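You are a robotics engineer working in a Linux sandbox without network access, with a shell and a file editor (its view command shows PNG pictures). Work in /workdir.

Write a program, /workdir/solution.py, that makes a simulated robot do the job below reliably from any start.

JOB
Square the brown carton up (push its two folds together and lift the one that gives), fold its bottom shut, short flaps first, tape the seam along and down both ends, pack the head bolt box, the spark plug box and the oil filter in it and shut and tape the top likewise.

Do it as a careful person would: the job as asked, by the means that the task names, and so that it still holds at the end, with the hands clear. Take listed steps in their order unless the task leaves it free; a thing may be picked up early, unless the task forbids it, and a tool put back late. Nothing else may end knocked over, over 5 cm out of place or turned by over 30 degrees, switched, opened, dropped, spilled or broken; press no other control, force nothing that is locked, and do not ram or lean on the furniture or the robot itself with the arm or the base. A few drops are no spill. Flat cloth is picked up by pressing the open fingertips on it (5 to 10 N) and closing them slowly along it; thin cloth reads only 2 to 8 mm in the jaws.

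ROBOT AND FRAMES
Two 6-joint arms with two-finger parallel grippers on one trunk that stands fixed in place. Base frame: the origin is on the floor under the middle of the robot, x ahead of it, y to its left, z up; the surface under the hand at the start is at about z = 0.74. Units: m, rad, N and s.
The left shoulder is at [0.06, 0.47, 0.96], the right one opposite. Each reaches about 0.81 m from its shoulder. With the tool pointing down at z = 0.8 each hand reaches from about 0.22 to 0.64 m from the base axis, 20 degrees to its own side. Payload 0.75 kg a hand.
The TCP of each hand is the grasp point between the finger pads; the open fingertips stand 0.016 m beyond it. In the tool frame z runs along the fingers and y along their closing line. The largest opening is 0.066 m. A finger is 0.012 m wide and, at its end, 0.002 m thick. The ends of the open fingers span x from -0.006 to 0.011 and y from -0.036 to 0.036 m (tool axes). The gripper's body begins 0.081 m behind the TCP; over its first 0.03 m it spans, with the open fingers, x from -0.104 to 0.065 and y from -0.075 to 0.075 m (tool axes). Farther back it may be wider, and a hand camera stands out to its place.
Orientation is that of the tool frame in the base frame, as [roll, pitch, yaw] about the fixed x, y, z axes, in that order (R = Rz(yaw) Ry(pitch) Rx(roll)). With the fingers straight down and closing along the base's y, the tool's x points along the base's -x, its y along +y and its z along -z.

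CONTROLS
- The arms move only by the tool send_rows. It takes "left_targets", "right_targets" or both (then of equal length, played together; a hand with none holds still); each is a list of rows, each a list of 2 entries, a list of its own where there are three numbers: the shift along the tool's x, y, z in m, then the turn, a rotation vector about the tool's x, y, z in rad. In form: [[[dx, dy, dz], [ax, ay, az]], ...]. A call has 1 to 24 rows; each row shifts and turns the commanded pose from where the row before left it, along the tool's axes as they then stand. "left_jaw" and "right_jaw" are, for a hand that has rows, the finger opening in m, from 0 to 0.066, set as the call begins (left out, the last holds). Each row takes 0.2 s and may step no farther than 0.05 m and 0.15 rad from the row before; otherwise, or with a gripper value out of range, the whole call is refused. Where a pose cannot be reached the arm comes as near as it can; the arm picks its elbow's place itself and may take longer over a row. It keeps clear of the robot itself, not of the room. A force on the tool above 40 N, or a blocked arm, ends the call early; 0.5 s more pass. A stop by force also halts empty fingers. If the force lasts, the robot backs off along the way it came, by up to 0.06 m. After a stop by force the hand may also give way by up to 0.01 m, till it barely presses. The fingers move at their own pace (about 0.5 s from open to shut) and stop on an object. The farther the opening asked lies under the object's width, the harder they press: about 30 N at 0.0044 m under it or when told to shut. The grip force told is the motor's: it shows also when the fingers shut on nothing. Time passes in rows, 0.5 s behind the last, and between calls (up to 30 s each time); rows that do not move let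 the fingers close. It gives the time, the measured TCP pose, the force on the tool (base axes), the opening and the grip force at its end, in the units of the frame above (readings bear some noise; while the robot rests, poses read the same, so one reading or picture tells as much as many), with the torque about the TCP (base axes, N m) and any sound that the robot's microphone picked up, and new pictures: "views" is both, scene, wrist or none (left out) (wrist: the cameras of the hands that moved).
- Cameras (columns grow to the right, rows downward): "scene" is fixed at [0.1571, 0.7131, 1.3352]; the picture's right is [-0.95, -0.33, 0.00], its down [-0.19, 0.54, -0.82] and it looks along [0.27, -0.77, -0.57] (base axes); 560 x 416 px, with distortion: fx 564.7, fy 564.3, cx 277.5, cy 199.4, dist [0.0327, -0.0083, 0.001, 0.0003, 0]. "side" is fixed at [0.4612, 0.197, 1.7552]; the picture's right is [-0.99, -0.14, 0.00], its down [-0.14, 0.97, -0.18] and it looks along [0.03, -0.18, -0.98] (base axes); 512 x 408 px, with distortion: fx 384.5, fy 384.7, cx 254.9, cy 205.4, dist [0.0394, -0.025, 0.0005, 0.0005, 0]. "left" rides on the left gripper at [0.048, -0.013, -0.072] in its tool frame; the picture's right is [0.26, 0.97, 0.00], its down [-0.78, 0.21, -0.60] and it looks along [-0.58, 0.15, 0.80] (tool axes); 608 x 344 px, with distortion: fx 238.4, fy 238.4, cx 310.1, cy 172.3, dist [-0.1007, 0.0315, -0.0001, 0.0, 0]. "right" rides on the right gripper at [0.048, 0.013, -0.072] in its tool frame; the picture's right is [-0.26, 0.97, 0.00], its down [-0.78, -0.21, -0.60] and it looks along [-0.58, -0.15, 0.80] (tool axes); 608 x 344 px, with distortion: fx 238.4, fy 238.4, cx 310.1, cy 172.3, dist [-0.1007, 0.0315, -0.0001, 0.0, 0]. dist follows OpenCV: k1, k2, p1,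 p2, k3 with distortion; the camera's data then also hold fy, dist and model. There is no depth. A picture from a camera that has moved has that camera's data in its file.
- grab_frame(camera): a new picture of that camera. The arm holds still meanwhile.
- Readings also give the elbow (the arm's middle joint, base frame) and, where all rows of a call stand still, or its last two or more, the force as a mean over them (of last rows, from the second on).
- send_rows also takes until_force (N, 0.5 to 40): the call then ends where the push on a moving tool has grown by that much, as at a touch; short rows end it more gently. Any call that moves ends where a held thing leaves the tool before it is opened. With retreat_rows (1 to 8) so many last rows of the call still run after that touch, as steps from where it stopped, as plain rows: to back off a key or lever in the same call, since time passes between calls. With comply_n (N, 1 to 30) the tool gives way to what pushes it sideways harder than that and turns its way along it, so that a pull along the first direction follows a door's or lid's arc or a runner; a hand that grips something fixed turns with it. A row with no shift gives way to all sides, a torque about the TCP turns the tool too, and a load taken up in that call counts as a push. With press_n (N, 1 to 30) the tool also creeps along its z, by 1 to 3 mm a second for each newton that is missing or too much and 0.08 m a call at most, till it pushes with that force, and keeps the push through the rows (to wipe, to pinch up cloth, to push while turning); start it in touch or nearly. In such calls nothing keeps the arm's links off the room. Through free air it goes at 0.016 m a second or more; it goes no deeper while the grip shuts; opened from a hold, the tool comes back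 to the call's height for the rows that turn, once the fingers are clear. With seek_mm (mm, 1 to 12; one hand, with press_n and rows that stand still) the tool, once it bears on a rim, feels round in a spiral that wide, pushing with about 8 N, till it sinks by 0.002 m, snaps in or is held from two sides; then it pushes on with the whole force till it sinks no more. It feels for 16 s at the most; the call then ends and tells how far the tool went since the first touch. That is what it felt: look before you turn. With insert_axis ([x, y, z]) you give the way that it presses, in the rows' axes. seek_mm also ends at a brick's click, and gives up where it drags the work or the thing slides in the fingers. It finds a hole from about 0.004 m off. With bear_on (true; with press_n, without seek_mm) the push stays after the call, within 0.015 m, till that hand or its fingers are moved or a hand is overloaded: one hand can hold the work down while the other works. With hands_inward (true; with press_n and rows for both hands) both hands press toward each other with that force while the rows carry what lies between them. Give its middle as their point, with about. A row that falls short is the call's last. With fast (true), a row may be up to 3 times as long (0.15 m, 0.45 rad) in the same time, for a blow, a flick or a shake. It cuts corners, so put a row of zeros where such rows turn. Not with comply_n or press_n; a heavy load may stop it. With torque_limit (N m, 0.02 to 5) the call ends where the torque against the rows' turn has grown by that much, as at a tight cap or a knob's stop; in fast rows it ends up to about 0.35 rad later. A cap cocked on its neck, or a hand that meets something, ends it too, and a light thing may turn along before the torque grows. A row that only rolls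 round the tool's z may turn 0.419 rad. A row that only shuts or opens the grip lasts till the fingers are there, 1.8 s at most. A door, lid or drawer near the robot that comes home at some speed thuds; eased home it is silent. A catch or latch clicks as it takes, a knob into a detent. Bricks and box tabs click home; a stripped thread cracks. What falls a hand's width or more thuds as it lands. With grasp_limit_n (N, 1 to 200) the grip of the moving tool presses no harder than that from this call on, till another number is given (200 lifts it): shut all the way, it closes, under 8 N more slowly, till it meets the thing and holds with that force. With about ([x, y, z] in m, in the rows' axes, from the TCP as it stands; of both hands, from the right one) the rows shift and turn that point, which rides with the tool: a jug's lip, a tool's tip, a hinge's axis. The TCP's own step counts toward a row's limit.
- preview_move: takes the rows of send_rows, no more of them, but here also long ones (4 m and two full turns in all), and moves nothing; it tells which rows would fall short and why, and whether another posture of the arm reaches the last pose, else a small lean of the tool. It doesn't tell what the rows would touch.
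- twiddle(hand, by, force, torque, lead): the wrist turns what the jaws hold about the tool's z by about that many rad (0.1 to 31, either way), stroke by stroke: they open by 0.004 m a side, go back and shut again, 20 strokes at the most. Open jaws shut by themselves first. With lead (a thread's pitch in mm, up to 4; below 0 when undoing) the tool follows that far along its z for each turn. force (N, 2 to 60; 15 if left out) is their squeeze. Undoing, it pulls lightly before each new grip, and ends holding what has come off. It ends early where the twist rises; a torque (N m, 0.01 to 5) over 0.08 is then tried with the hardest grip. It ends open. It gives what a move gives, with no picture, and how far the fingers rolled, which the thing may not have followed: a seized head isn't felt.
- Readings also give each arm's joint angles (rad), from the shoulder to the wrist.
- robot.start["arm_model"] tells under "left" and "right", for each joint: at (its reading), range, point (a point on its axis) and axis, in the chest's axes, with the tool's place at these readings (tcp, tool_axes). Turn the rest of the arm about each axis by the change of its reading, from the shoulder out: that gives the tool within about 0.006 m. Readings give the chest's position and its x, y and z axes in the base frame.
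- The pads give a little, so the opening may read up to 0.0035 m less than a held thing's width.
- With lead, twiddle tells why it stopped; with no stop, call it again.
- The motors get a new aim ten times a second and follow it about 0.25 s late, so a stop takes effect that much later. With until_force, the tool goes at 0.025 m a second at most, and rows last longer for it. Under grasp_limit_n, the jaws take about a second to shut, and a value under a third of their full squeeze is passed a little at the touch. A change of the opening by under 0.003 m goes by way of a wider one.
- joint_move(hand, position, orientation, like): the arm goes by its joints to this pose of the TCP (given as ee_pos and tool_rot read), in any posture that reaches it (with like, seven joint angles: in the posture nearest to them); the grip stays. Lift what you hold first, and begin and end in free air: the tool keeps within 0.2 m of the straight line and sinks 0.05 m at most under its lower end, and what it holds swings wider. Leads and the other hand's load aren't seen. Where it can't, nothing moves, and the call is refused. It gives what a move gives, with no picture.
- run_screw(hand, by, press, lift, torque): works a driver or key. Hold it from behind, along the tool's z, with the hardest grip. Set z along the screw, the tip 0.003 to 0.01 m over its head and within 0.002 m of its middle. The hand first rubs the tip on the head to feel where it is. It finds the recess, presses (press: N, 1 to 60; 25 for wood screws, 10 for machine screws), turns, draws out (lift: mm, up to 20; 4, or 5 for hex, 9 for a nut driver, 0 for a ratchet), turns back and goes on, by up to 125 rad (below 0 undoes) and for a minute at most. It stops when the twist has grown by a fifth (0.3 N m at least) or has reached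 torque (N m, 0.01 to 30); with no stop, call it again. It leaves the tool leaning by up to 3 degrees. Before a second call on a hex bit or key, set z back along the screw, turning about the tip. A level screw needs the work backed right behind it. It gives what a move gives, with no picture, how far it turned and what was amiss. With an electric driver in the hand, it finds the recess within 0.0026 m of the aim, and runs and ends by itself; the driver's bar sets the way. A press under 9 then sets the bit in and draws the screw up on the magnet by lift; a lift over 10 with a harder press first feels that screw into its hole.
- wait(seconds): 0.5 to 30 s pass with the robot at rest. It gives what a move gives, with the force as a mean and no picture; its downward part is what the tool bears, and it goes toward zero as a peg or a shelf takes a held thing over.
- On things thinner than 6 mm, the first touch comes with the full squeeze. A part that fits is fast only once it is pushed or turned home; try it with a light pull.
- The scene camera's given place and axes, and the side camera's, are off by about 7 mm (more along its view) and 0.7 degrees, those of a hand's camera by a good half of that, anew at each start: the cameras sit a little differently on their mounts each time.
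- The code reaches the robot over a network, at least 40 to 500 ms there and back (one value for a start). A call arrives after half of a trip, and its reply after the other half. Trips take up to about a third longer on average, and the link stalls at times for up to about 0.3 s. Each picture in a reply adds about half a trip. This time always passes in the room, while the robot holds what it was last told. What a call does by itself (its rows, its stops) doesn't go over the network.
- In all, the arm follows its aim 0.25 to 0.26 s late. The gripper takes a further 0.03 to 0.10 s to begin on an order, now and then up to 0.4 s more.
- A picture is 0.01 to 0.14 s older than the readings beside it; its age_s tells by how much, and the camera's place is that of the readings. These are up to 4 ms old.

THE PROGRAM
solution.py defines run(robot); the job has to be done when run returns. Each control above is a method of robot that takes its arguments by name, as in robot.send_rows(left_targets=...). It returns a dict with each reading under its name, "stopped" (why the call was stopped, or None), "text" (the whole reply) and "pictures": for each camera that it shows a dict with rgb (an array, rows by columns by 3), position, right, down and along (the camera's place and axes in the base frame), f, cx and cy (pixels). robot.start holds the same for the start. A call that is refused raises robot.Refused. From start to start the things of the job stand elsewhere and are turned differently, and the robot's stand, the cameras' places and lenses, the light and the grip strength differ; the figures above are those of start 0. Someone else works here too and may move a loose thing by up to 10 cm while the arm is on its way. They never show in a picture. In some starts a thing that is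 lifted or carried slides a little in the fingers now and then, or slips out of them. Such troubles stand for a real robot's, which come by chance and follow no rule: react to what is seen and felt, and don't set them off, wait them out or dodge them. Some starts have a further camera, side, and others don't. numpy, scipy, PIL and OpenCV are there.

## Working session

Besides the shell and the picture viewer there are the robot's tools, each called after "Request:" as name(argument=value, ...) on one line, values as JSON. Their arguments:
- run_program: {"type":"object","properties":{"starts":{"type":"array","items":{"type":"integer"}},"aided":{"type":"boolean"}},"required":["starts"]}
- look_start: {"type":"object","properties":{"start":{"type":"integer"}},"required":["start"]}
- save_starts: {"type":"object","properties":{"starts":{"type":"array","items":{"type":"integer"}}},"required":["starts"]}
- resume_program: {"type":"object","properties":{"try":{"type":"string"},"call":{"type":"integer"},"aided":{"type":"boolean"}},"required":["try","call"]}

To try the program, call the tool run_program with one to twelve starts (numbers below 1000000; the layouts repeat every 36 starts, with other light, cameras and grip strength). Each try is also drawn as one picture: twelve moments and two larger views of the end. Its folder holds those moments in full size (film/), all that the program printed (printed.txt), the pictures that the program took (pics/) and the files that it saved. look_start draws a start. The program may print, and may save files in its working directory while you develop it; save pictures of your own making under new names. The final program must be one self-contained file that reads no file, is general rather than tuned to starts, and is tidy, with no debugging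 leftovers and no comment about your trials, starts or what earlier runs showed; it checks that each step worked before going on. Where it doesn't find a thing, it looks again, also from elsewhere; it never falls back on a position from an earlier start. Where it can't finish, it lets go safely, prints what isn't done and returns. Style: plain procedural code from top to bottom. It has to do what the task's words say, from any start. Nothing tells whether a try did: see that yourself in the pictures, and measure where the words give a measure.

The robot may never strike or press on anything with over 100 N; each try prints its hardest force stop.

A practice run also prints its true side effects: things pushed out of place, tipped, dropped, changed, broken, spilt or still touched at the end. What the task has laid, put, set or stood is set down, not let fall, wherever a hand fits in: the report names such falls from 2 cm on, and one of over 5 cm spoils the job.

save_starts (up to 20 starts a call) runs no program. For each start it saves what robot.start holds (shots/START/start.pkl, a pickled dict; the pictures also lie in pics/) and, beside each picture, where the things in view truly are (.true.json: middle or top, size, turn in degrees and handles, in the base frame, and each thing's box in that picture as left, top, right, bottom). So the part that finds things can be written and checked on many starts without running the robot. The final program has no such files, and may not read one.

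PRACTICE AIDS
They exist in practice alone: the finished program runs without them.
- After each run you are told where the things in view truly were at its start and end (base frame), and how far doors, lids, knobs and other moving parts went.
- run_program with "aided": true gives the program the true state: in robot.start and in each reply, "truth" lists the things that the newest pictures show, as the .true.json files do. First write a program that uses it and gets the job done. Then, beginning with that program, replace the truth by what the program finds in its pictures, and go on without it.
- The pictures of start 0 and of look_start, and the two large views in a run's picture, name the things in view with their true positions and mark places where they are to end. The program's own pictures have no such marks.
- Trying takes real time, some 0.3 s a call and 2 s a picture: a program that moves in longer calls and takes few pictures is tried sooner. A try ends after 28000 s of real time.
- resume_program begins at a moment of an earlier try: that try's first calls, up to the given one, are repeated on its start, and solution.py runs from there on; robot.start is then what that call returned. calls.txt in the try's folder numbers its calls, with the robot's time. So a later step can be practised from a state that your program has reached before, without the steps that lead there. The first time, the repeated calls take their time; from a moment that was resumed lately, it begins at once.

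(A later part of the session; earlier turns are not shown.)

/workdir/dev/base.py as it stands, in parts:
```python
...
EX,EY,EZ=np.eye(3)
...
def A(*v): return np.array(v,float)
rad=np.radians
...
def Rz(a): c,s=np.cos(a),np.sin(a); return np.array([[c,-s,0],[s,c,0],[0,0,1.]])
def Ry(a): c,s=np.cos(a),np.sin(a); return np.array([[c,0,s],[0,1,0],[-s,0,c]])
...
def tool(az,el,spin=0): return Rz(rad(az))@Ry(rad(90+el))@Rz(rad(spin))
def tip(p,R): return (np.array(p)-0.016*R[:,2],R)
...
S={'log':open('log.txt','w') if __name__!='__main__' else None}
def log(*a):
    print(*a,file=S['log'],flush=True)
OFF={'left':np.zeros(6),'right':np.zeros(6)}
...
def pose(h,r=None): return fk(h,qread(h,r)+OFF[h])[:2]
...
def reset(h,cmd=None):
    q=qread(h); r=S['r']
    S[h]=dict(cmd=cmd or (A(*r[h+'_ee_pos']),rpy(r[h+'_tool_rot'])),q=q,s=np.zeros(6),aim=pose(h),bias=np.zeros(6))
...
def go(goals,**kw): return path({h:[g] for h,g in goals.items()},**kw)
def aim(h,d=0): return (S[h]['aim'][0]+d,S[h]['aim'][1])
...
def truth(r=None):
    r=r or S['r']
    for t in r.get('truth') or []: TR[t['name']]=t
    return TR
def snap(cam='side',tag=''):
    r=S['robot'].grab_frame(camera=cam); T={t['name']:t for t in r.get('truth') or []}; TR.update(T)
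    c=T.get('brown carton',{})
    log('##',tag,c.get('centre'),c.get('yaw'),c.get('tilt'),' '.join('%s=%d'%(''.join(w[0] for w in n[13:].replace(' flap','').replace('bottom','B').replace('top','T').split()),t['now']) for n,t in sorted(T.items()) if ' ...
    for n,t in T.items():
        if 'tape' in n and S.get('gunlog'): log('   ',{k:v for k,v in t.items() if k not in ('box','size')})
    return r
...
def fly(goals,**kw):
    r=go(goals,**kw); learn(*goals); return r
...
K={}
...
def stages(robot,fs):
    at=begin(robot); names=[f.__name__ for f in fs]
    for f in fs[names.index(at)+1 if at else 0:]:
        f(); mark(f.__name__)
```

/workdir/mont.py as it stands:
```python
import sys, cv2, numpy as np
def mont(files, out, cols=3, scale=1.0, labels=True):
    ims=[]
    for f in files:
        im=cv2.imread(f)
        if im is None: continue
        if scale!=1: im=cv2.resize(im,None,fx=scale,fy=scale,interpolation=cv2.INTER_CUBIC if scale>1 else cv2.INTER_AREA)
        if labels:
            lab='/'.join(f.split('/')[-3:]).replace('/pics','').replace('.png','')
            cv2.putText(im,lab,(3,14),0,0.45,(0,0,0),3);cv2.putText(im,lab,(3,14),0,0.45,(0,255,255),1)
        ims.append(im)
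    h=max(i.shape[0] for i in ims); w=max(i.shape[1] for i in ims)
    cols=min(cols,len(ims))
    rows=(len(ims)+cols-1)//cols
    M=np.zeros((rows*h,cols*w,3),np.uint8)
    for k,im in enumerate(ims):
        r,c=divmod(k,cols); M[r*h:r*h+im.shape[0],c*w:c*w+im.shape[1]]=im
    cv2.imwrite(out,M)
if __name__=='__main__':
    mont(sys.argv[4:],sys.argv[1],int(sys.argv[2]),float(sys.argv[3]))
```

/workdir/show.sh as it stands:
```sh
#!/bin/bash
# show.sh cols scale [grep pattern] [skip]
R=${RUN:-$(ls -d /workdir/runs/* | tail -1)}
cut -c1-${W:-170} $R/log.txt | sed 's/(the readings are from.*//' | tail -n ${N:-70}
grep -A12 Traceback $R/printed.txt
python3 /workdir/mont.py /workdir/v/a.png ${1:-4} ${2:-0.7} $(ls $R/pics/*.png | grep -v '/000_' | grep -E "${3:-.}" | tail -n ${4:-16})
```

Request:
run_program(starts=[24], aided=true)

```text
start 24: the program ran to its end; ended at 39 s after 34 calls; force stops 0; side effects: none; picture: runs/011_start24/film.png
truly, at the start (base frame, m): brown carton middle [0.418, -0.036, 0.742], turned -90.0 degrees; head bolt box middle [0.532, 0.33, 0.763], turned -78.0 degrees; brown carton inside top [0.373, -0.036, 0.818], turned -90.0 degrees; spark plug box middle [0.454, 0.313, 0.761], turned -78.0 degrees; oil filter middle [0.376, 0.297, 0.775], turned -78.0 degrees; order board middle [0.449, 0.312, 0.749], turned -78.0 degrees; brown carton left bottom flap middle [0.333, -0.001, 0.748], turned to 0.0 degrees (shut 90.0, open 0.0); brown carton front bottom flap middle [0.329, -0.036, 0.742], turned to 0.0 degrees (shut 90.0, open 0.0); brown carton left wall middle [0.418, -0.001, 0.748], turned to 2.0 degrees (shut 90.0, open 0.0); brown carton back bottom flap middle [0.329, -0.186, 0.751], turned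 to 0.0 degrees (shut 90.0, open 0.0); brown carton back wall middle [0.418, -0.186, 0.751], turned to 178.0 degrees (shut 90.0, open 0.0); brown carton left top flap middle [0.503, -0.001, 0.748], turned to 0.0 degrees (shut 90.0, open 0.0); brown carton front top flap middle [0.507, -0.036, 0.742], turned to 0.0 degrees (shut 90.0, open 0.0); brown carton back top flap middle [0.507, -0.186, 0.751], turned to 0.0 degrees (shut 90.0, open 0.0); red tape gun middle [0.448, -0.42, 0.769], turned 0.0 degrees
truly, at the end (base frame, m): brown carton middle [0.421, 0.079, 0.742], turned -89.0 degrees; head bolt box middle [0.532, 0.33, 0.763], turned -78.0 degrees; spark plug box middle [0.454, 0.313, 0.761], turned -78.0 degrees; oil filter middle [0.376, 0.297, 0.775], turned -78.0 degrees; brown carton back bottom flap middle [0.335, -0.029, 0.851], turned to 0.0 degrees (shut 90.0, open 0.0); brown carton left bottom flap middle [0.335, 0.135, 0.798], turned to 0.0 degrees (shut 90.0, open 0.0); brown carton back wall middle [0.424, -0.027, 0.851], turned to 135.3 degrees (shut 90.0, open 0.0); brown carton left wall middle [0.42, 0.137, 0.798], turned to 44.7 degrees (shut 90.0, open 0.0); brown carton front bottom flap middle [0.333, 0.077, 0.742], turned to 0.1 degrees (shut 90.0, open 0.0); brown carton right bottom flap middle [0.34, -0.087, 0.795], turned to -0.0 degrees (shut 90.0, open 0.0); brown carton right wall middle [0.425, -0.086, 0.795], turned to 44.7 degrees (shut 90.0, open 0.0); brown carton back top flap middle [0.512, -0.026, 0.851], turned to 0.0 degrees (shut 90.0, open 0.0); brown carton left top flap middle [0.505, 0.139, 0.798], turned to 0.0 degrees (shut 90.0, open 0.0); brown carton front top flap middle [0.51, 0.081, 0.742], turned to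 0.0 degrees (shut 90.0, open 0.0); red tape gun middle [0.448, -0.42, 0.769], turned 0.0 degrees; brown carton right top flap middle [0.51, -0.084, 0.795], turned to -0.0 degrees (shut 90.0, open 0.0)
truly, parts that move: brown carton left bottom flap turns from 90 (shut) to 0 (open) degrees: 0 at the start, 0 to 0 on the way, 0 at the end; brown carton front bottom flap turns from 90 (shut) to 0 (open) degrees: 0 at the start, 0 to 0.1 on the way, 0.1 at the end; brown carton left wall turns from 90 (shut) to 0 (open) degrees: 2 at the start, 2 to 105.7 on the way, 44.7 at the end; brown carton back bottom flap turns from 90 (shut) to 0 (open) degrees: 0 at the start, 0 to 0 on the way, 0 at the end; brown carton back wall turns from 90 (shut) to 0 (open) degrees: 178 at the start, 74.3 to 178 on the way, 135.3 at the end; brown carton left top flap turns from 90 (shut) to 0 (open) degrees: 0 at the start, 0 to 0 on the way, 0 at the end; brown carton front top flap turns from 90 (shut) to 0 (open) degrees: 0 at the start, 0 to 0 on the way, 0 at the end; brown carton back top flap turns from 90 (shut) to 0 (open) degrees: 0 at the start, 0 to 0 on the way, 0 at the end
```

```bash
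cd /workdir; N=28 ./show.sh 5 0.6 . 10; tail -3 runs/$(ls runs | tail -1)/calls.txt
```

```text
feel r t 13.6 at [ 0.416 -0.305  0.756] err [ 0  1 -2] rot [ 0.1 -0.1  0.5] F [-7 -3  4] gap 0.0
feel r t 14.4 at [ 0.418 -0.305  0.757] err [ 1 -2 -2] rot [-0.1 -0.1  0.2] F [-8 -6  6] gap 0.0
feel r t 15.3 at [ 0.419 -0.303  0.757] err [ 3 -5 -2] rot [-0.3 -0.2 -0.2] F [-7 -8  6] gap 0.0
 l t 17.1 at [0.43  0.082 0.762] err [15 17 -1] rot [ 0.6 -0.3  2.6] F [-8 24 11] gap 0.0
 r t 17.1 at [ 0.423 -0.304  0.827] err [  7 -10   2] rot [-0.8 -1.5 -0.7] F [  2 -13  -3] gap 0.0
##  None None None bB=0 bT=0 bw=177 fB=0 fT=0 lB=0 lT=0 lw=2
 l t 19.2 at [0.426 0.036 0.763] err [11 12 -1] rot [ 0.2 -0.1  1.7] F [-6 16  8] gap 0.0
 r t 19.2 at [ 0.421 -0.289  0.883] err [ 5 -6  6] rot [-0.2 -1.4 -0.1] F [-2 -6 -2] gap 0.0
##  [0.425, -0.091, 0.742] -91.0 0 bB=0 bT=0 bw=120 fB=0 fT=0 lB=0 lT=0 lw=59 rB=0
 l t 21.3 at [ 0.422 -0.025  0.762] err [ 6  7 -1] rot [0.2 0.1 0.8] F [-6 11  9] gap 0.0
 r t 21.3 at [ 0.421 -0.271  0.906] err [ 4 -3 10] rot [ 0.2 -2.1  0.1] F [-3 -4  2] gap 0.0
##  [0.421, -0.155, 0.742] -90.0 0 bB=0 bT=0 bw=87 fB=0 fT=0 lB=0 lT=0 lw=92 rB=0
MARK opened 19
 l t 22.6 at [0.418 0.001 0.764] err [3 3 1] rot [ 0.2 -0.   0.3] F [ 7 -8 -8] gap 0.0
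##  [0.421, -0.154, 0.742] -90.0 0 bB=0 bT=0 bw=88 fB=0 fT=0 lB=0 lT=0 lw=92 rB=0
 l t 24.6 at [0.336 0.06  0.914] err [1 2 1] rot [-0.2 -0.2  0.2] F [ 7 -7 -4] gap 0.0
 r t 26.1 at [ 0.418 -0.217  0.89 ] err [2 0 3] rot [-0.1 -0.6  0.1] F [-7 -6  2] gap 0.0
## 110 None None None bB=0 bT=0 bw=79 fB=0 fT=0 lB=0 lT=0 lw=101 rB=0
 r t 27.8 at [ 0.418 -0.172  0.861] err [ 2 -1  0] rot [-0.3 -0.5  0.1] F [-8 -4  3] gap 0.0
## 130 None None None bB=0 bT=0 bw=127 fB=0 fT=0 lB=0 lT=0 lw=52 rB=0
 r t 29.3 at [ 0.417 -0.146  0.833] err [ 1 -1  0] rot [-0.3 -0.8  0.3] F [-7 -6  3] gap 0.0
## 145 None None None bB=0 bT=0 bw=135 fB=0 fT=0 lB=0 lT=0 lw=44 rB=0
 r t 31.5 at [ 0.417 -0.217  0.89 ] err [1 0 3] rot [ 0.1 -0.8  0.2] F [10  5 -4] gap 0.0
## 110 None None None bB=0 bT=0 bw=135 fB=0 fT=0 lB=0 lT=0 lw=44 rB=0
 r t 33.2 at [ 0.418 -0.259  0.948] err [ 1 -2  1] rot [ 0.1 -0.8  0. ] F [-1  1 -5] gap 0.0
## released None None None bB=0 bT=0 bw=135 fB=0 fT=0 lB=0 lT=0 lw=44 rB=0
## 5s None None None bB=0 bT=0 bw=135 fB=0 fT=0 lB=0 lT=0 lw=44 rB=0 rT=0 rw=44
MARK overbent 34
32 33.4 s grab_frame
33 39.1 s wait
34 39.2 s grab_frame
```

View /workdir/v/a.png

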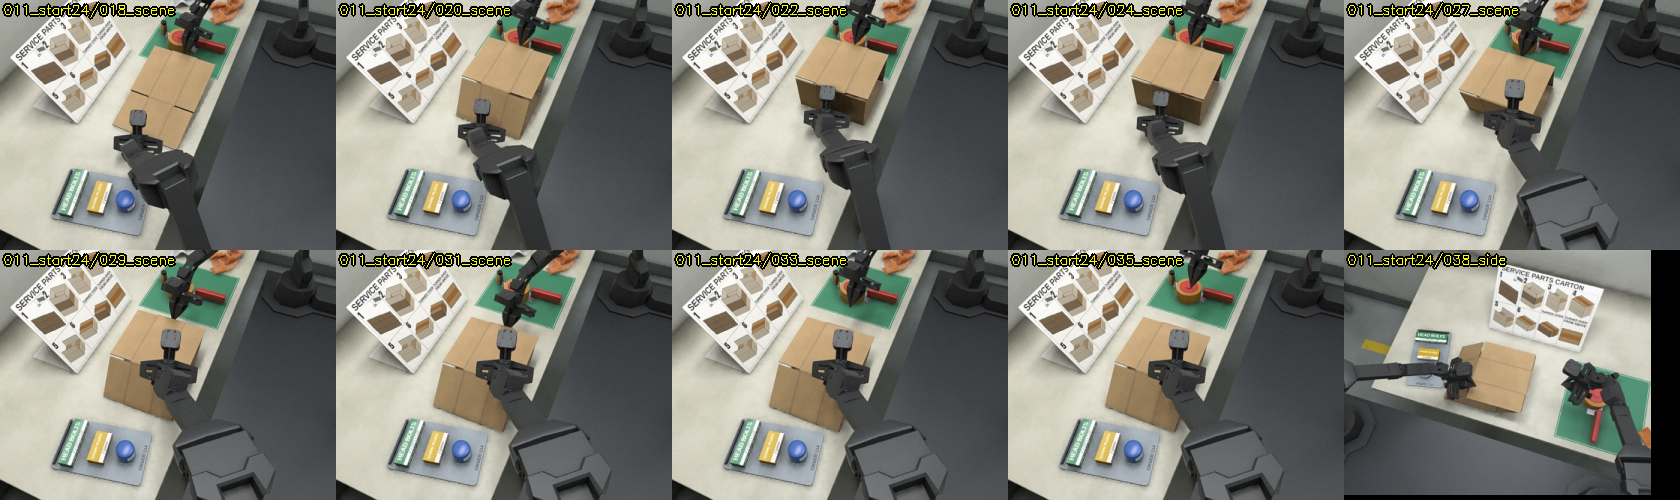

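```bash
cd /workdir; ls; cat dev/base.py; cat mk.py show.sh
```

```text
an1.py
an2.py
an3.py
cal.pkl
dev
mk.py
mont.py
pics
runs
shots
show.sh
solution.py
start0
v
import numpy as np, cv2, time
from scipy.spatial.transform import Rotation as Rot
from scipy.optimize import least_squares
from scipy.ndimage import map_coordinates
EX,EY,EZ=np.eye(3)
TABLE=0.74
def A(*v): return np.array(v,float)
rad=np.radians
def rpy(v): return Rot.from_euler('xyz', v).as_matrix()
def rv(v): return Rot.from_rotvec(v).as_matrix()
def logm(R): return Rot.from_matrix(R).as_rotvec()
def unit(v):
    v=np.asarray(v,float); return v/np.linalg.norm(v)
def frame(z, x):
    z=unit(z); x=np.asarray(x,float); x=unit(x-z*(x@z)); return np.column_stack([x,np.cross(z,x),z])
def Rz(a): c,s=np.cos(a),np.sin(a); return np.array([[c,-s,0],[s,c,0],[0,0,1.]])
def Ry(a): c,s=np.cos(a),np.sin(a); return np.array([[c,0,s],[0,1,0],[-s,0,c]])
def Rx(a): c,s=np.cos(a),np.sin(a); return np.array([[1.,0,0],[0,c,-s],[0,s,c]])
def tool(az,el,spin=0): return Rz(rad(az))@Ry(rad(90+el))@Rz(rad(spin))
def tip(p,R): return (np.array(p)-0.016*R[:,2],R)
SHOULDER={'left':A(0.06,0.47,0.9605),'right':A(0.06,-0.47,0.9605)}
UP,FORE,HAND,BEND=0.30594,0.30,0.20,0.1974
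LO=A(-3.054,-1.815,0.035,-3.054,-1.8326,-3.054); HI=A(3.054,1.2217,3.1067,3.054,2.199,3.054)
def fk(h,q):
    s=1 if h=='right' else -1
    B=Rz(s*q[0]); e=SHOULDER[h]+B@Ry(q[1]+BEND)[:,2]*UP
    F=B@Ry(q[1]+q[2]); w=e+F[:,2]*FORE
    R=F@Rz(s*q[3])@Ry(q[4])@Rz(s*q[5])
    return w+R[:,2]*HAND,R,e,w
def ik(h,p,R,near=None):
    s=1 if h=='right' else -1
    d=np.asarray(p)-R[:,2]*HAND-SHOULDER[h]; L=np.linalg.norm(d)
    az=np.arctan2(d[1],d[0]); r=np.hypot(d[0],d[1])
    c=(L*L-UP*UP-FORE*FORE)/(2*UP*FORE)
    if abs(c)>1: return None
    el=np.arccos(c); a=np.arctan2(r,d[2])-np.arctan2(FORE*np.sin(el),UP+FORE*np.cos(el))
    M=(Rz(az)@Ry(a+el)).T@R
    q5=np.arccos(np.clip(M[2,2],-1,1)); q4=np.arctan2(M[1,2],M[0,2]); q6=np.arctan2(M[2,1],-M[2,0])
    q=A(s*az,a-BEND,el+BEND,s*q4,q5,s*q6)
    if near is None: return q
    f=q+A(0,0,0,np.pi,-2*q5,np.pi)
    for v in (q,f): v[[3,5]]-=2*np.pi*np.round((v-near)[[3,5]]/(2*np.pi))
    return min((q,f),key=lambda v:np.abs(v-near).sum())
S={'log':open('log.txt','w') if __name__!='__main__' else None}
def log(*a):
    print(*a,file=S['log'],flush=True)
OFF={'left':np.zeros(6),'right':np.zeros(6)}
def qread(h,r=None):
    r=r or S['r']; q=A(*r[h+'_joint angles'])[[0,1,3,4,5,6]]
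    q2=ik(h,A(*r[h+'_ee_pos']),rpy(r[h+'_tool_rot']),q)
    return q if q2 is None or np.abs(q2-q).max()>0.03 else q2
def pose(h,r=None): return fk(h,qread(h,r)+OFF[h])[:2]
def play(q): return A(0.0035,0.0135+0.012*abs(np.sin(q[1]+BEND)),0.008,0.003,0.004,0.003)
def reset(h,cmd=None):
    q=qread(h); r=S['r']
    S[h]=dict(cmd=cmd or (A(*r[h+'_ee_pos']),rpy(r[h+'_tool_rot'])),q=q,s=np.zeros(6),aim=pose(h),bias=np.zeros(6))
def init(robot):
    S['robot']=robot; S['r']=robot.start
    for h in ('left','right'): reset(h)
def jump(h,p,R,near=None):
    q=ik(h,p,R,near)-OFF[h]; pc,Rc=fk(h,q)[:2]
    S['r']=S['robot'].joint_move(hand=h,position=pc.tolist(),orientation=Rot.from_matrix(Rc).as_euler('xyz').tolist(),like=np.insert(q,2,0).tolist())
    reset(h,(pc,Rc)); S[h]['s']=np.clip((q-S[h]['q'])/play(q),-1,1)
    log('jump',h,S['r']['clock'],np.round((pose(h)[0]-p)*1000))
def between(a,b,t): return a[0]+(b[0]-a[0])*t,a[1]@rv(logm(a[1].T@b[1])*t)
def path(ways,step=0.035,turn=0.11,jaws={},tag='',**kw):
    robot=S['robot']; P={h:[S[h]['aim']] for h in ways}
    for k in range(len(next(iter(ways.values())))):
        n=1
        for h in ways:
            p,R=ways[h][k]; p0,R0=P[h][-1]
            n=max(n,int(np.ceil(np.linalg.norm(p-p0)/step-1e-6)),int(np.ceil(np.linalg.norm(logm(R0.T@R))/turn-1e-6)))
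        for h in ways:
            a=P[h][-1]; P[h]+=[between(a,ways[h][k],(i+1)/n) for i in range(n)]
    rows={h:[] for h in ways}; st={h:dict(S[h]) for h in ways}
    for i in range(1,len(next(iter(P.values())))):
        new={}; n=1
        for h in ways:
            t=st[h]; q=ik(h,*P[h][i],t['q']+OFF[h])
            if q is None: log('UNREACHABLE',h,np.round(P[h][i][0],3)); raise RuntimeError('reach')
            q=q-OFF[h]; t['s']=np.clip(t['s']+(q-t['q'])/0.001,-1,1); t['q']=q; t['aim']=P[h][i]
            new[h]=fk(h,q+play(q)*t['s']+t['bias'])[:2]; c=t['cmd']
            n=max(n,int(np.linalg.norm(new[h][0]-c[0])/0.0495)+1,int(np.linalg.norm(logm(c[1].T@new[h][1]))/0.149)+1)
        for h in ways:
            c=st[h]['cmd']; R=c[1]; w=logm(R.T@new[h][1])/n
            for k in range(n): rows[h].append([(R.T@(new[h][0]-c[0])/n).tolist(),w.tolist()]); R=R@rv(w)
            st[h]['cmd']=new[h]
    n=len(next(iter(rows.values()))); bad=False
    for i in range(0,n,24):
        a={h+'_targets':rows[h][i:i+24] for h in rows}
        for h in jaws: a[h+'_jaw']=jaws[h]
        k2=dict(kw)
        if i+24<n: k2.pop('views',None)
        r=robot.send_rows(**a,**k2); S['r']=r
        extra=[l for l in r['text'].split('\n') if not l.startswith(('left_','right_','clock','chest','right joints','left joints','stops so'))]
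        if extra: log('TEXT',extra)
        if r['stopped'] or 'out of reach' in r['text']: bad=True; break
    for h in ways:
        S[h]=st[h]; p,R=S[h]['aim']; m=pose(h)
        log(tag,h[0],'t',r['clock'],'at',np.round(m[0],3),'err',np.round((m[0]-p)*1000).astype(int),'rot',np.round(np.degrees(logm(m[1]@R.T)),1),'F',np.round(r[h+'_ft_force']).astype(int),'gap',r[h+'_finger_gap'])
        if bad: reset(h)
    return r
def go(goals,**kw): return path({h:[g] for h,g in goals.items()},**kw)
def aim(h,d=0): return (S[h]['aim'][0]+d,S[h]['aim'][1])
def settle(*hands,**kw):
    for h in hands:
        t=S[h]; e=t['q']-qread(h); big=np.abs(e)>0.0015
        t['bias']=t['bias']+np.where(big,e,0); t['s']=np.where(big,np.sign(e),t['s'])
    return go({h:aim(h) for h in hands},**kw)
TR={}
def truth(r=None):
    r=r or S['r']
    for t in r.get('truth') or []: TR[t['name']]=t
    return TR
def snap(cam='side',tag=''):
    r=S['robot'].grab_frame(camera=cam); T={t['name']:t for t in r.get('truth') or []}; TR.update(T)
    c=T.get('brown carton',{})
    log('##',tag,c.get('centre'),c.get('yaw'),c.get('tilt'),' '.join('%s=%d'%(''.join(w[0] for w in n[13:].replace(' flap','').replace('bottom','B').replace('top','T').split()),t['now']) for n,t in sorted(T.items()) if 'now' in t))
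    for n,t in T.items():
        if 'tape' in n and S.get('gunlog'): log('   ',{k:v for k,v in t.items() if k not in ('box','size')})
    return r
def learn(*hands):
    for h in hands: S[h]['bias']=S[h]['bias']+S[h]['q']-qread(h)
def fly(goals,**kw):
    r=go(goals,**kw); learn(*goals); return r
def touch(h,d,force=5,**kw):
    r=go({h:aim(h,d)},step=0.004,until_force=force,tag='touch',**kw)
    return r['stopped']
def lag(h,d): return (S[h]['aim'][0]-pose(h)[0])@d
def feel(dirs,most,step=0.004,limit=0.0035):
    """advance the hands in small steps until each lags; returns hand -> contact position"""
    hit={}; base={h:lag(h,d) for h,d in dirs.items()}
    for k in range(int(most/step+0.5)):
        live={h:d for h,d in dirs.items() if h not in hit}
        if not live: break
        go({h:aim(h,d*step) for h,d in live.items()},tag='feel')
        for h,d in live.items():
            if lag(h,d)-base[h]>limit: hit[h]=pose(h)[0]
    return hit
import pickle,base64
class Counter:
    def __init__(s,r,n): s._r=r; s.n=n
    def __getattr__(s,k):
        v=getattr(s._r,k)
        if k in ('start','Refused'): return v
        def f(*a,**kw):
            s.n+=1; return v(*a,**kw)
        return f
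K={}
def mark(name):
    st=dict(left=S['left'],right=S['right'],OFF=OFF,K=K,TR=TR,n=S['robot'].n,name=name,r={k:v for k,v in S['r'].items() if k not in ('pictures','truth')})
    pickle.dump(st,open(f'mark_{name}.pkl','wb')); log('MARK',name,S['robot'].n)
def begin(robot):
    st=pickle.loads(base64.b64decode(RESUME)) if RESUME else None
    init(Counter(robot,st['n'] if st else 0))
    if not st: return None
    S['left'],S['right'],S['r']=st['left'],st['right'],st['r']; OFF.update(st['OFF']); K.update(st['K']); TR.update(st['TR'])
    return st['name']
def stages(robot,fs):
    at=begin(robot); names=[f.__name__ for f in fs]
    for f in fs[names.index(at)+1 if at else 0:]:
        f(); mark(f.__name__)
#!/usr/bin/env python3
# mk.py files... [@run:mark]
import sys,base64,pickle,glob
out='';res='RESUME=None\n'
for a in sys.argv[1:]:
    if a.startswith('@'):
        run,m=a[1:].split(':'); d=sorted(glob.glob(f'/workdir/runs/{run}*'))[-1]; b=open(f'{d}/mark_{m}.pkl','rb').read()
        res='RESUME=%r\n'%base64.b64encode(b).decode(); print('resume',d.split('/')[-1],pickle.loads(b)['n'])
    else: out+=open(f'/workdir/dev/{a}.py').read()
open('/workdir/solution.py','w').write(res+out); compile(res+out,'s','exec')
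#!/bin/bash
# show.sh cols scale [grep pattern] [skip]
R=${RUN:-$(ls -d /workdir/runs/* | tail -1)}
cut -c1-${W:-170} $R/log.txt | sed 's/(the readings are from.*//' | tail -n ${N:-70}
grep -A12 Traceback $R/printed.txt
python3 /workdir/mont.py /workdir/v/a.png ${1:-4} ${2:-0.7} $(ls $R/pics/*.png | grep -v '/000_' | grep -E "${3:-.}" | tail -n ${4:-16})
```

```bash
cd /workdir; cat dev/e2.py; cat dev/vis0.py; ls dev; ls runs 2>/dev/null | tail -20; cat shots/24/pics/*scene.true.json | head -80
```

```text
def carton():
    o,yaw=K['o'],K['yaw']; u=Rz(rad(yaw))[:,0]; v=Rz(rad(yaw))[:,1]
    return u,v,(lambda a,b,z: o+a*u+b*v+z*EZ)
def opened():
    OFF['right']=A(-16.8,12.5,-15.9,30.7,38.3,37.5)/1000; OFF['left']=A(-12.4,-10.6,8.8,10.6,8.9,82.9)/1000
    for h in OFF: reset(h)
    T=truth(); c=T['brown carton']; yaw=K['yaw']=c['yaw']; K['o']=A(*c['centre'][:2],TABLE); u,v,P=carton()
    RL=tool(yaw+15,45); RR=tool(yaw+180-10,55)
    fly({'left':tip(P(-0.13,0,0.12),RL),'right':tip(P(0.275,0,0.14),RR)},jaws={'left':0,'right':0})
    fly({'left':tip(P(-0.13,0,0.05),RL),'right':tip(P(0.275,0,0.05),RR)})
    fly({'left':tip(P(-0.13,0,0.02),RL),'right':tip(P(0.275,0,0.02),RR)},step=0.015)
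    hit=feel({'left':-EZ,'right':-EZ},0.03)
    go({h:aim(h,(hit[h][2]+0.002-aim(h)[0][2])*EZ) for h in hit})
    go({'left':aim('left',0.017*u),'right':aim('right',-0.010*u)},step=0.004)
    feel({'right':-u},0.03,limit=0.005)
    pl=aim('left')[0]; pr=aim('right')[0]; K['pr']=pr
    W={'left':[],'right':[]}
    for b in rad(np.arange(5,91,5)):
        d=0.15*(1-np.cos(b)); e=0.008*min(1,b/0.3)*np.cos(b)
        W['left'].append((pl+u*(d*0.8+e),RL)); W['right'].append((pr-u*d*0.2+EZ*(0.15*np.sin(b)-0.004-0.008*np.sin(b)),RR))
    for i in range(0,18,6): path({h:W[h][i:i+6] for h in W},step=0.015); snap('scene')
def overbent():
    u,v,P=carton(); p,R=aim('right'); hinge=p-0.15*EZ
    go({'left':aim('left',-0.03*u)},step=0.02); snap('scene')
    go({'left':aim('left',-0.06*u-0.08*v+0.15*EZ)})
    last=90
    for a in (110,130,145):
        path({'right':[(hinge+0.15*(u*np.cos(b)+EZ*np.sin(b)),R) for b in rad(np.arange(last+5,a+1,5))]},step=0.015); snap('scene',a); last=a
    path({'right':[(hinge+0.15*(u*np.cos(b)+EZ*np.sin(b)),R) for b in rad(np.arange(140,109,-5))]},step=0.015); snap('scene',110)
    go({'right':aim('right',0.04*u+0.06*EZ)},step=0.02); snap('scene','released')
    S['robot'].wait(seconds=5); snap('side','5s')
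def run(robot): stages(robot,[opened,overbent])
from scipy.optimize import least_squares
from scipy.ndimage import map_coordinates
def camof(pic):
    return dict(p=np.array(pic['position'],float),R=Rot.from_matrix(np.column_stack([pic['right'],pic['down'],pic['along']])).as_matrix(),f=pic['f'],fy=pic.get('fy',pic['f']),cx=pic['cx'],cy=pic['cy'],dist=np.array(pic.get('dist',[0,0,0,0,0]),float))
def proj(c,P):
    X=(np.atleast_2d(P)-c['p'])@c['R']; z=np.maximum(X[:,2],1e-3)
    x,y=X[:,0]/z,X[:,1]/z; r2=np.minimum(x*x+y*y,4.0); k1,k2,p1,p2,k3=c['dist']
    g=1+k1*r2+k2*r2*r2+k3*r2**3
    xd=x*g+2*p1*x*y+p2*(r2+2*x*x); yd=y*g+p1*(r2+2*y*y)+2*p2*x*y
    return np.column_stack([c['f']*xd+c['cx'],c['fy']*yd+c['cy']])
def rays(c,uv):
    uv=np.atleast_2d(uv).astype(float); xd=(uv[:,0]-c['cx'])/c['f']; yd=(uv[:,1]-c['cy'])/c['fy']; x,y=xd.copy(),yd.copy(); k1,k2,p1,p2,k3=c['dist']
    for i in range(12):
        r2=x*x+y*y; g=1+k1*r2+k2*r2*r2+k3*r2**3
        x=(xd-2*p1*x*y-p2*(r2+2*x*x))/g; y=(yd-p1*(r2+2*y*y)-2*p2*x*y)/g
    return np.column_stack([x,y,np.ones_like(x)])@c['R'].T
def onplane(c,uv,z):
    d=rays(c,uv); return c['p']+d*((z-c['p'][2])/d[:,2])[:,None]
def ortho(pic,c,z,x0,x1,y0,y1,res):
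    xs=np.arange(x1,x0,-res); ys=np.arange(y1,y0,-res)
    X,Y=np.meshgrid(xs,ys,indexing='ij'); uv=proj(c,np.column_stack([X.ravel(),Y.ravel(),np.full(X.size,z)])).astype(np.float32)
    return cv2.remap(pic['rgb'],uv[:,0].reshape(X.shape),uv[:,1].reshape(X.shape),cv2.INTER_CUBIC)
base.py
e1.py
e2.py
e3.py
kin.py
lib0.py
lib1.py
vis0.py
003_start3
004_start0
005_start24
006_start5
006_start9
007_start0
007_start24
008_start24
009_start24
010_start24
011_start24
{"time_s": 0.0, "things": [{"name": "brown carton", "centre": [0.418, -0.036, 0.742], "size": [0.22, 0.101, 0.004], "yaw": -90.0, "tilt": 0, "foot_top_z": [0.74, 0.743], "box": [221, 225, 267, 244]}, {"name": "head bolt box", "centre": [0.532, 0.33, 0.763], "size": [0.138, 0.04, 0.03], "yaw": -78.0, "tilt": 0, "foot_top_z": [0.748, 0.778], "box": [96, 283, 150, 364]}, {"name": "brown carton inside", "top": [0.373, -0.036, 0.818], "size": [0.208, 0.138], "yaw": -90.0}, {"name": "spark plug box", "centre": [0.454, 0.313, 0.761], "size": [0.09, 0.048, 0.026], "yaw": -78.0, "tilt": 0, "foot_top_z": [0.748, 0.774], "box": [144, 301, 189, 359]}, {"name": "oil filter", "centre": [0.376, 0.297, 0.775], "size": [0.056, 0.056, 0.054], "yaw": -78.0, "tilt": 0, "foot_top_z": [0.748, 0.802], "box": [193, 318, 203, 351]}, {"name": "order board", "centre": [0.449, 0.312, 0.749], "size": [0.16, 0.27, 0.018], "yaw": -78.0, "tilt": 0, "foot_top_z": [0.74, 0.758], "box": [84, 281, 223, 391]}, {"name": "brown carton left bottom flap", "centre": [0.333, -0.001, 0.748], "handles": [[0.303, -0.025, 0.749]], "moves": "turns", "axis": [0.0, -1.0, 0.03], "pivot": [0.371, -0.001, 0.748], "now": 0.0, "shut_open": [90.0, 0.0], "box": [265, 186, 324, 254]}, {"name": "brown carton front bottom flap", "centre": [0.329, -0.036, 0.742], "handles":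 [[0.299, 0.0, 0.742]], "moves": "turns", "axis": [0.0, 1.0, 0.0], "pivot": [0.367, -0.036, 0.742], "now": 0.0, "shut_open": [90.0, 0.0], "box": [267, 176, 337, 256]}, {"name": "brown carton left wall", "centre": [0.418, -0.001, 0.748], "moves": "turns", "axis": [-1.0, 0.0, 0.0], "pivot": [0.418, -0.076, 0.749], "now": 2.0, "shut_open": [90.0, 0.0], "box": [223, 172, 293, 242]}, {"name": "brown carton back bottom flap", "centre": [0.329, -0.186, 0.751], "handles": [[0.299, -0.221, 0.751]], "moves": "turns", "axis": [0.0, -1.0, 0.0], "pivot": [0.367, -0.186, 0.751], "now": 0.0, "shut_open": [90.0, 0.0], "box": [295, 118, 358, 196]}, {"name": "brown carton back wall", "centre": [0.418, -0.186, 0.751], "moves": "turns", "axis": [-1.0, 0.0, 0.0], "pivot": [0.418, -0.296, 0.749], "now": 178.0, "shut_open": [90.0, 0.0], "box": [252, 106, 329, 186]}, {"name": "brown carton left top flap", "centre": [0.503, -0.001, 0.748], "handles": [[0.533, -0.001, 0.748]], "moves": "turns", "axis": [0.0, 1.0, -0.03], "pivot": [0.465, -0.001, 0.748], "now": 0.0, "shut_open": [90.0, 0.0], "box": [191, 162, 252, 225]}, {"name": "brown carton front top flap", "centre": [0.507, -0.036, 0.742], "handles": [[0.537, -0.036, 0.742]], "moves": "turns", "axis": [0.0, -1.0, 0.0], "pivot": [0.469, -0.036, 0.742], "now": 0.0, "shut_open": [90.0, 0.0], "box": [190, 161, 252, 225]}, {"name": "brown carton back top flap", "centre": [0.507, -0.186, 0.751], "handles": [[0.537, -0.186, 0.751]], "moves": "turns", "axis": [0.0, 1.0, 0.0], "pivot": [0.469, -0.186, 0.751], "now": 0.0, "shut_open": [90.0, 0.0], "box": [222, 97, 283, 170]}, {"name": "red tape gun", "centre": [0.448, -0.42, 0.769], "size": [0.307, 0.125, 0.058], "yaw": 0.0, "tilt": 0, "foot_top_z": [0.74, 0.798], "handles": [[0.354, -0.438, 0.769]], "box":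 [268, 47, 378, 91]}]}
```

```bash
cd /workdir; python3 mont.py v/a.png 2 1.3 start0/pics/000_scene.png start0/pics/000_side.png start0/pics/000_left.png start0/pics/000_right.png; ls runs/011_start24 runs/011_start24/film
```

```text
runs/011_start24:
calls.txt
film
film.png
log.txt
mark_opened.pkl
mark_overbent.pkl
pics
printed.txt
solution.py

runs/011_start24/film:
00_0s.png
01_6s.png
02_17s.png
03_17s.png
04_19s.png
05_21s.png
06_26s.png
07_28s.png
08_29s.png
09_32s.png
10_39s.png
11_39s.png
```

View /workdir/v/a.png

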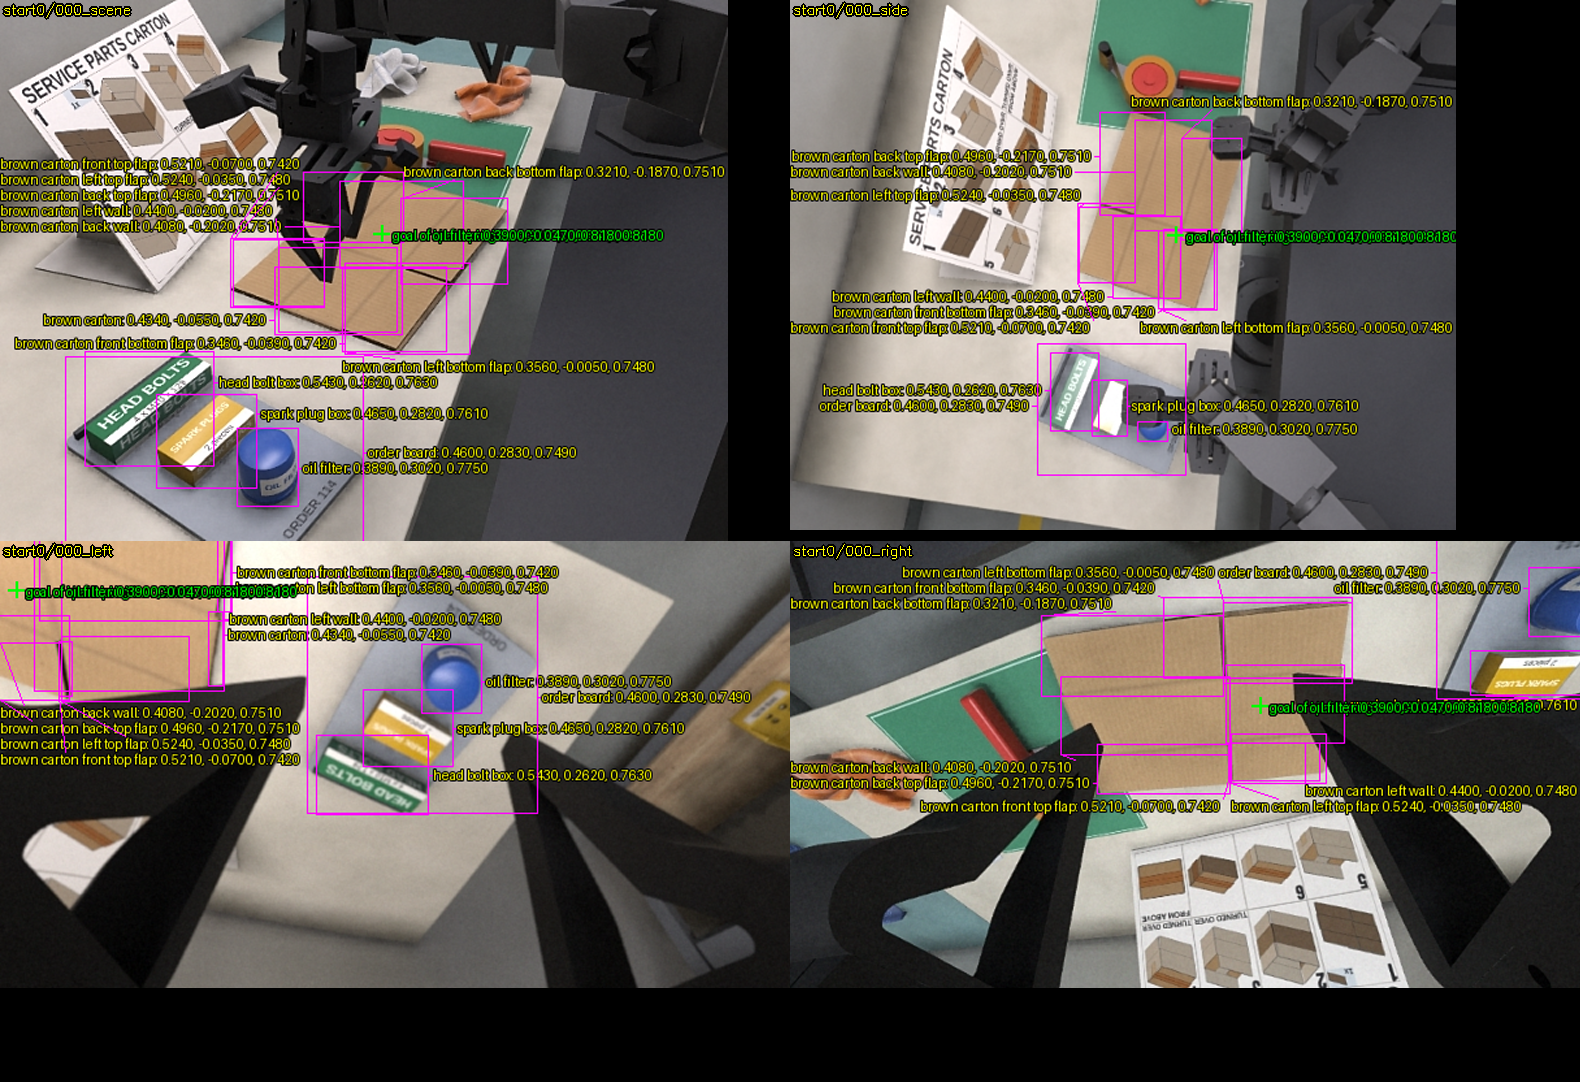

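```bash
cd /workdir; cat > dev/e4.py <<'E'
def off24():
    OFF['right']=A(-16.8,12.5,-15.9,30.7,38.3,37.5)/1000; OFF['left']=A(-12.4,-10.6,8.8,10.6,8.9,82.9)/1000
    for h in OFF: reset(h)
def gripped():
    off24(); S['gunlog']=1
    g=truth()['red tape gun']; Gr=Rz(rad(g['yaw'])); Gp=A(*g['centre'])
    R=tool(g['yaw'],90); p=Gp+Gr@A(-0.065,-0.017,-0.004)
    fly({'right':(p+0.12*EZ,R),'left':tip(A(0.42,0.02,0.86),tool(-90,50))},jaws={'left':0}); snap('right')
    fly({'right':(p+0.05*EZ,R)})
    fly({'right':(p,R)},step=0.015)
    go({'right':aim('right')},jaws={'right':0}); S['r']=S['robot'].wait(seconds=1); log(S['r']['text']); snap('right'); snap('scene')
    p,R=pose('right'); K['Xp']=R.T@(Gp-p); K['XR']=R.T@Gr
    go({'right':aim('right',0.12*EZ)},step=0.02); snap('right'); snap('scene')
    fly({'right':aim('right',0.1*EZ)}); S['r']=S['robot'].wait(seconds=3); log(S['r']['text']); snap('scene'); snap('right')
ROLLER=A(0.1415,-0.05,0)
def gunpose(c,lean):
    G=Ry(-rad(lean))@np.column_stack([-EZ,EX,-EY]); R=G@K['XR'].T
    return c-G@ROLLER-R@K['Xp'],R
def upright():
    S['gunlog']=1
    fly({'right':gunpose(A(0.48,-0.2,0.88),15)}); snap('scene'); snap('right')
    fly({'left':tip(A(0.42,-0.03,0.79),tool(-90,50))}); snap('left')
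    go({'left':tip(A(0.42,-0.03,0.75),tool(-90,50))},step=0.01)
    fly({'right':gunpose(A(0.48,-0.2,0.80),15)}); snap('left'); snap('scene')
def run(robot): stages(robot,[gripped,upright])
E
python3 mk.py base e4
```

```text
(no output)
```

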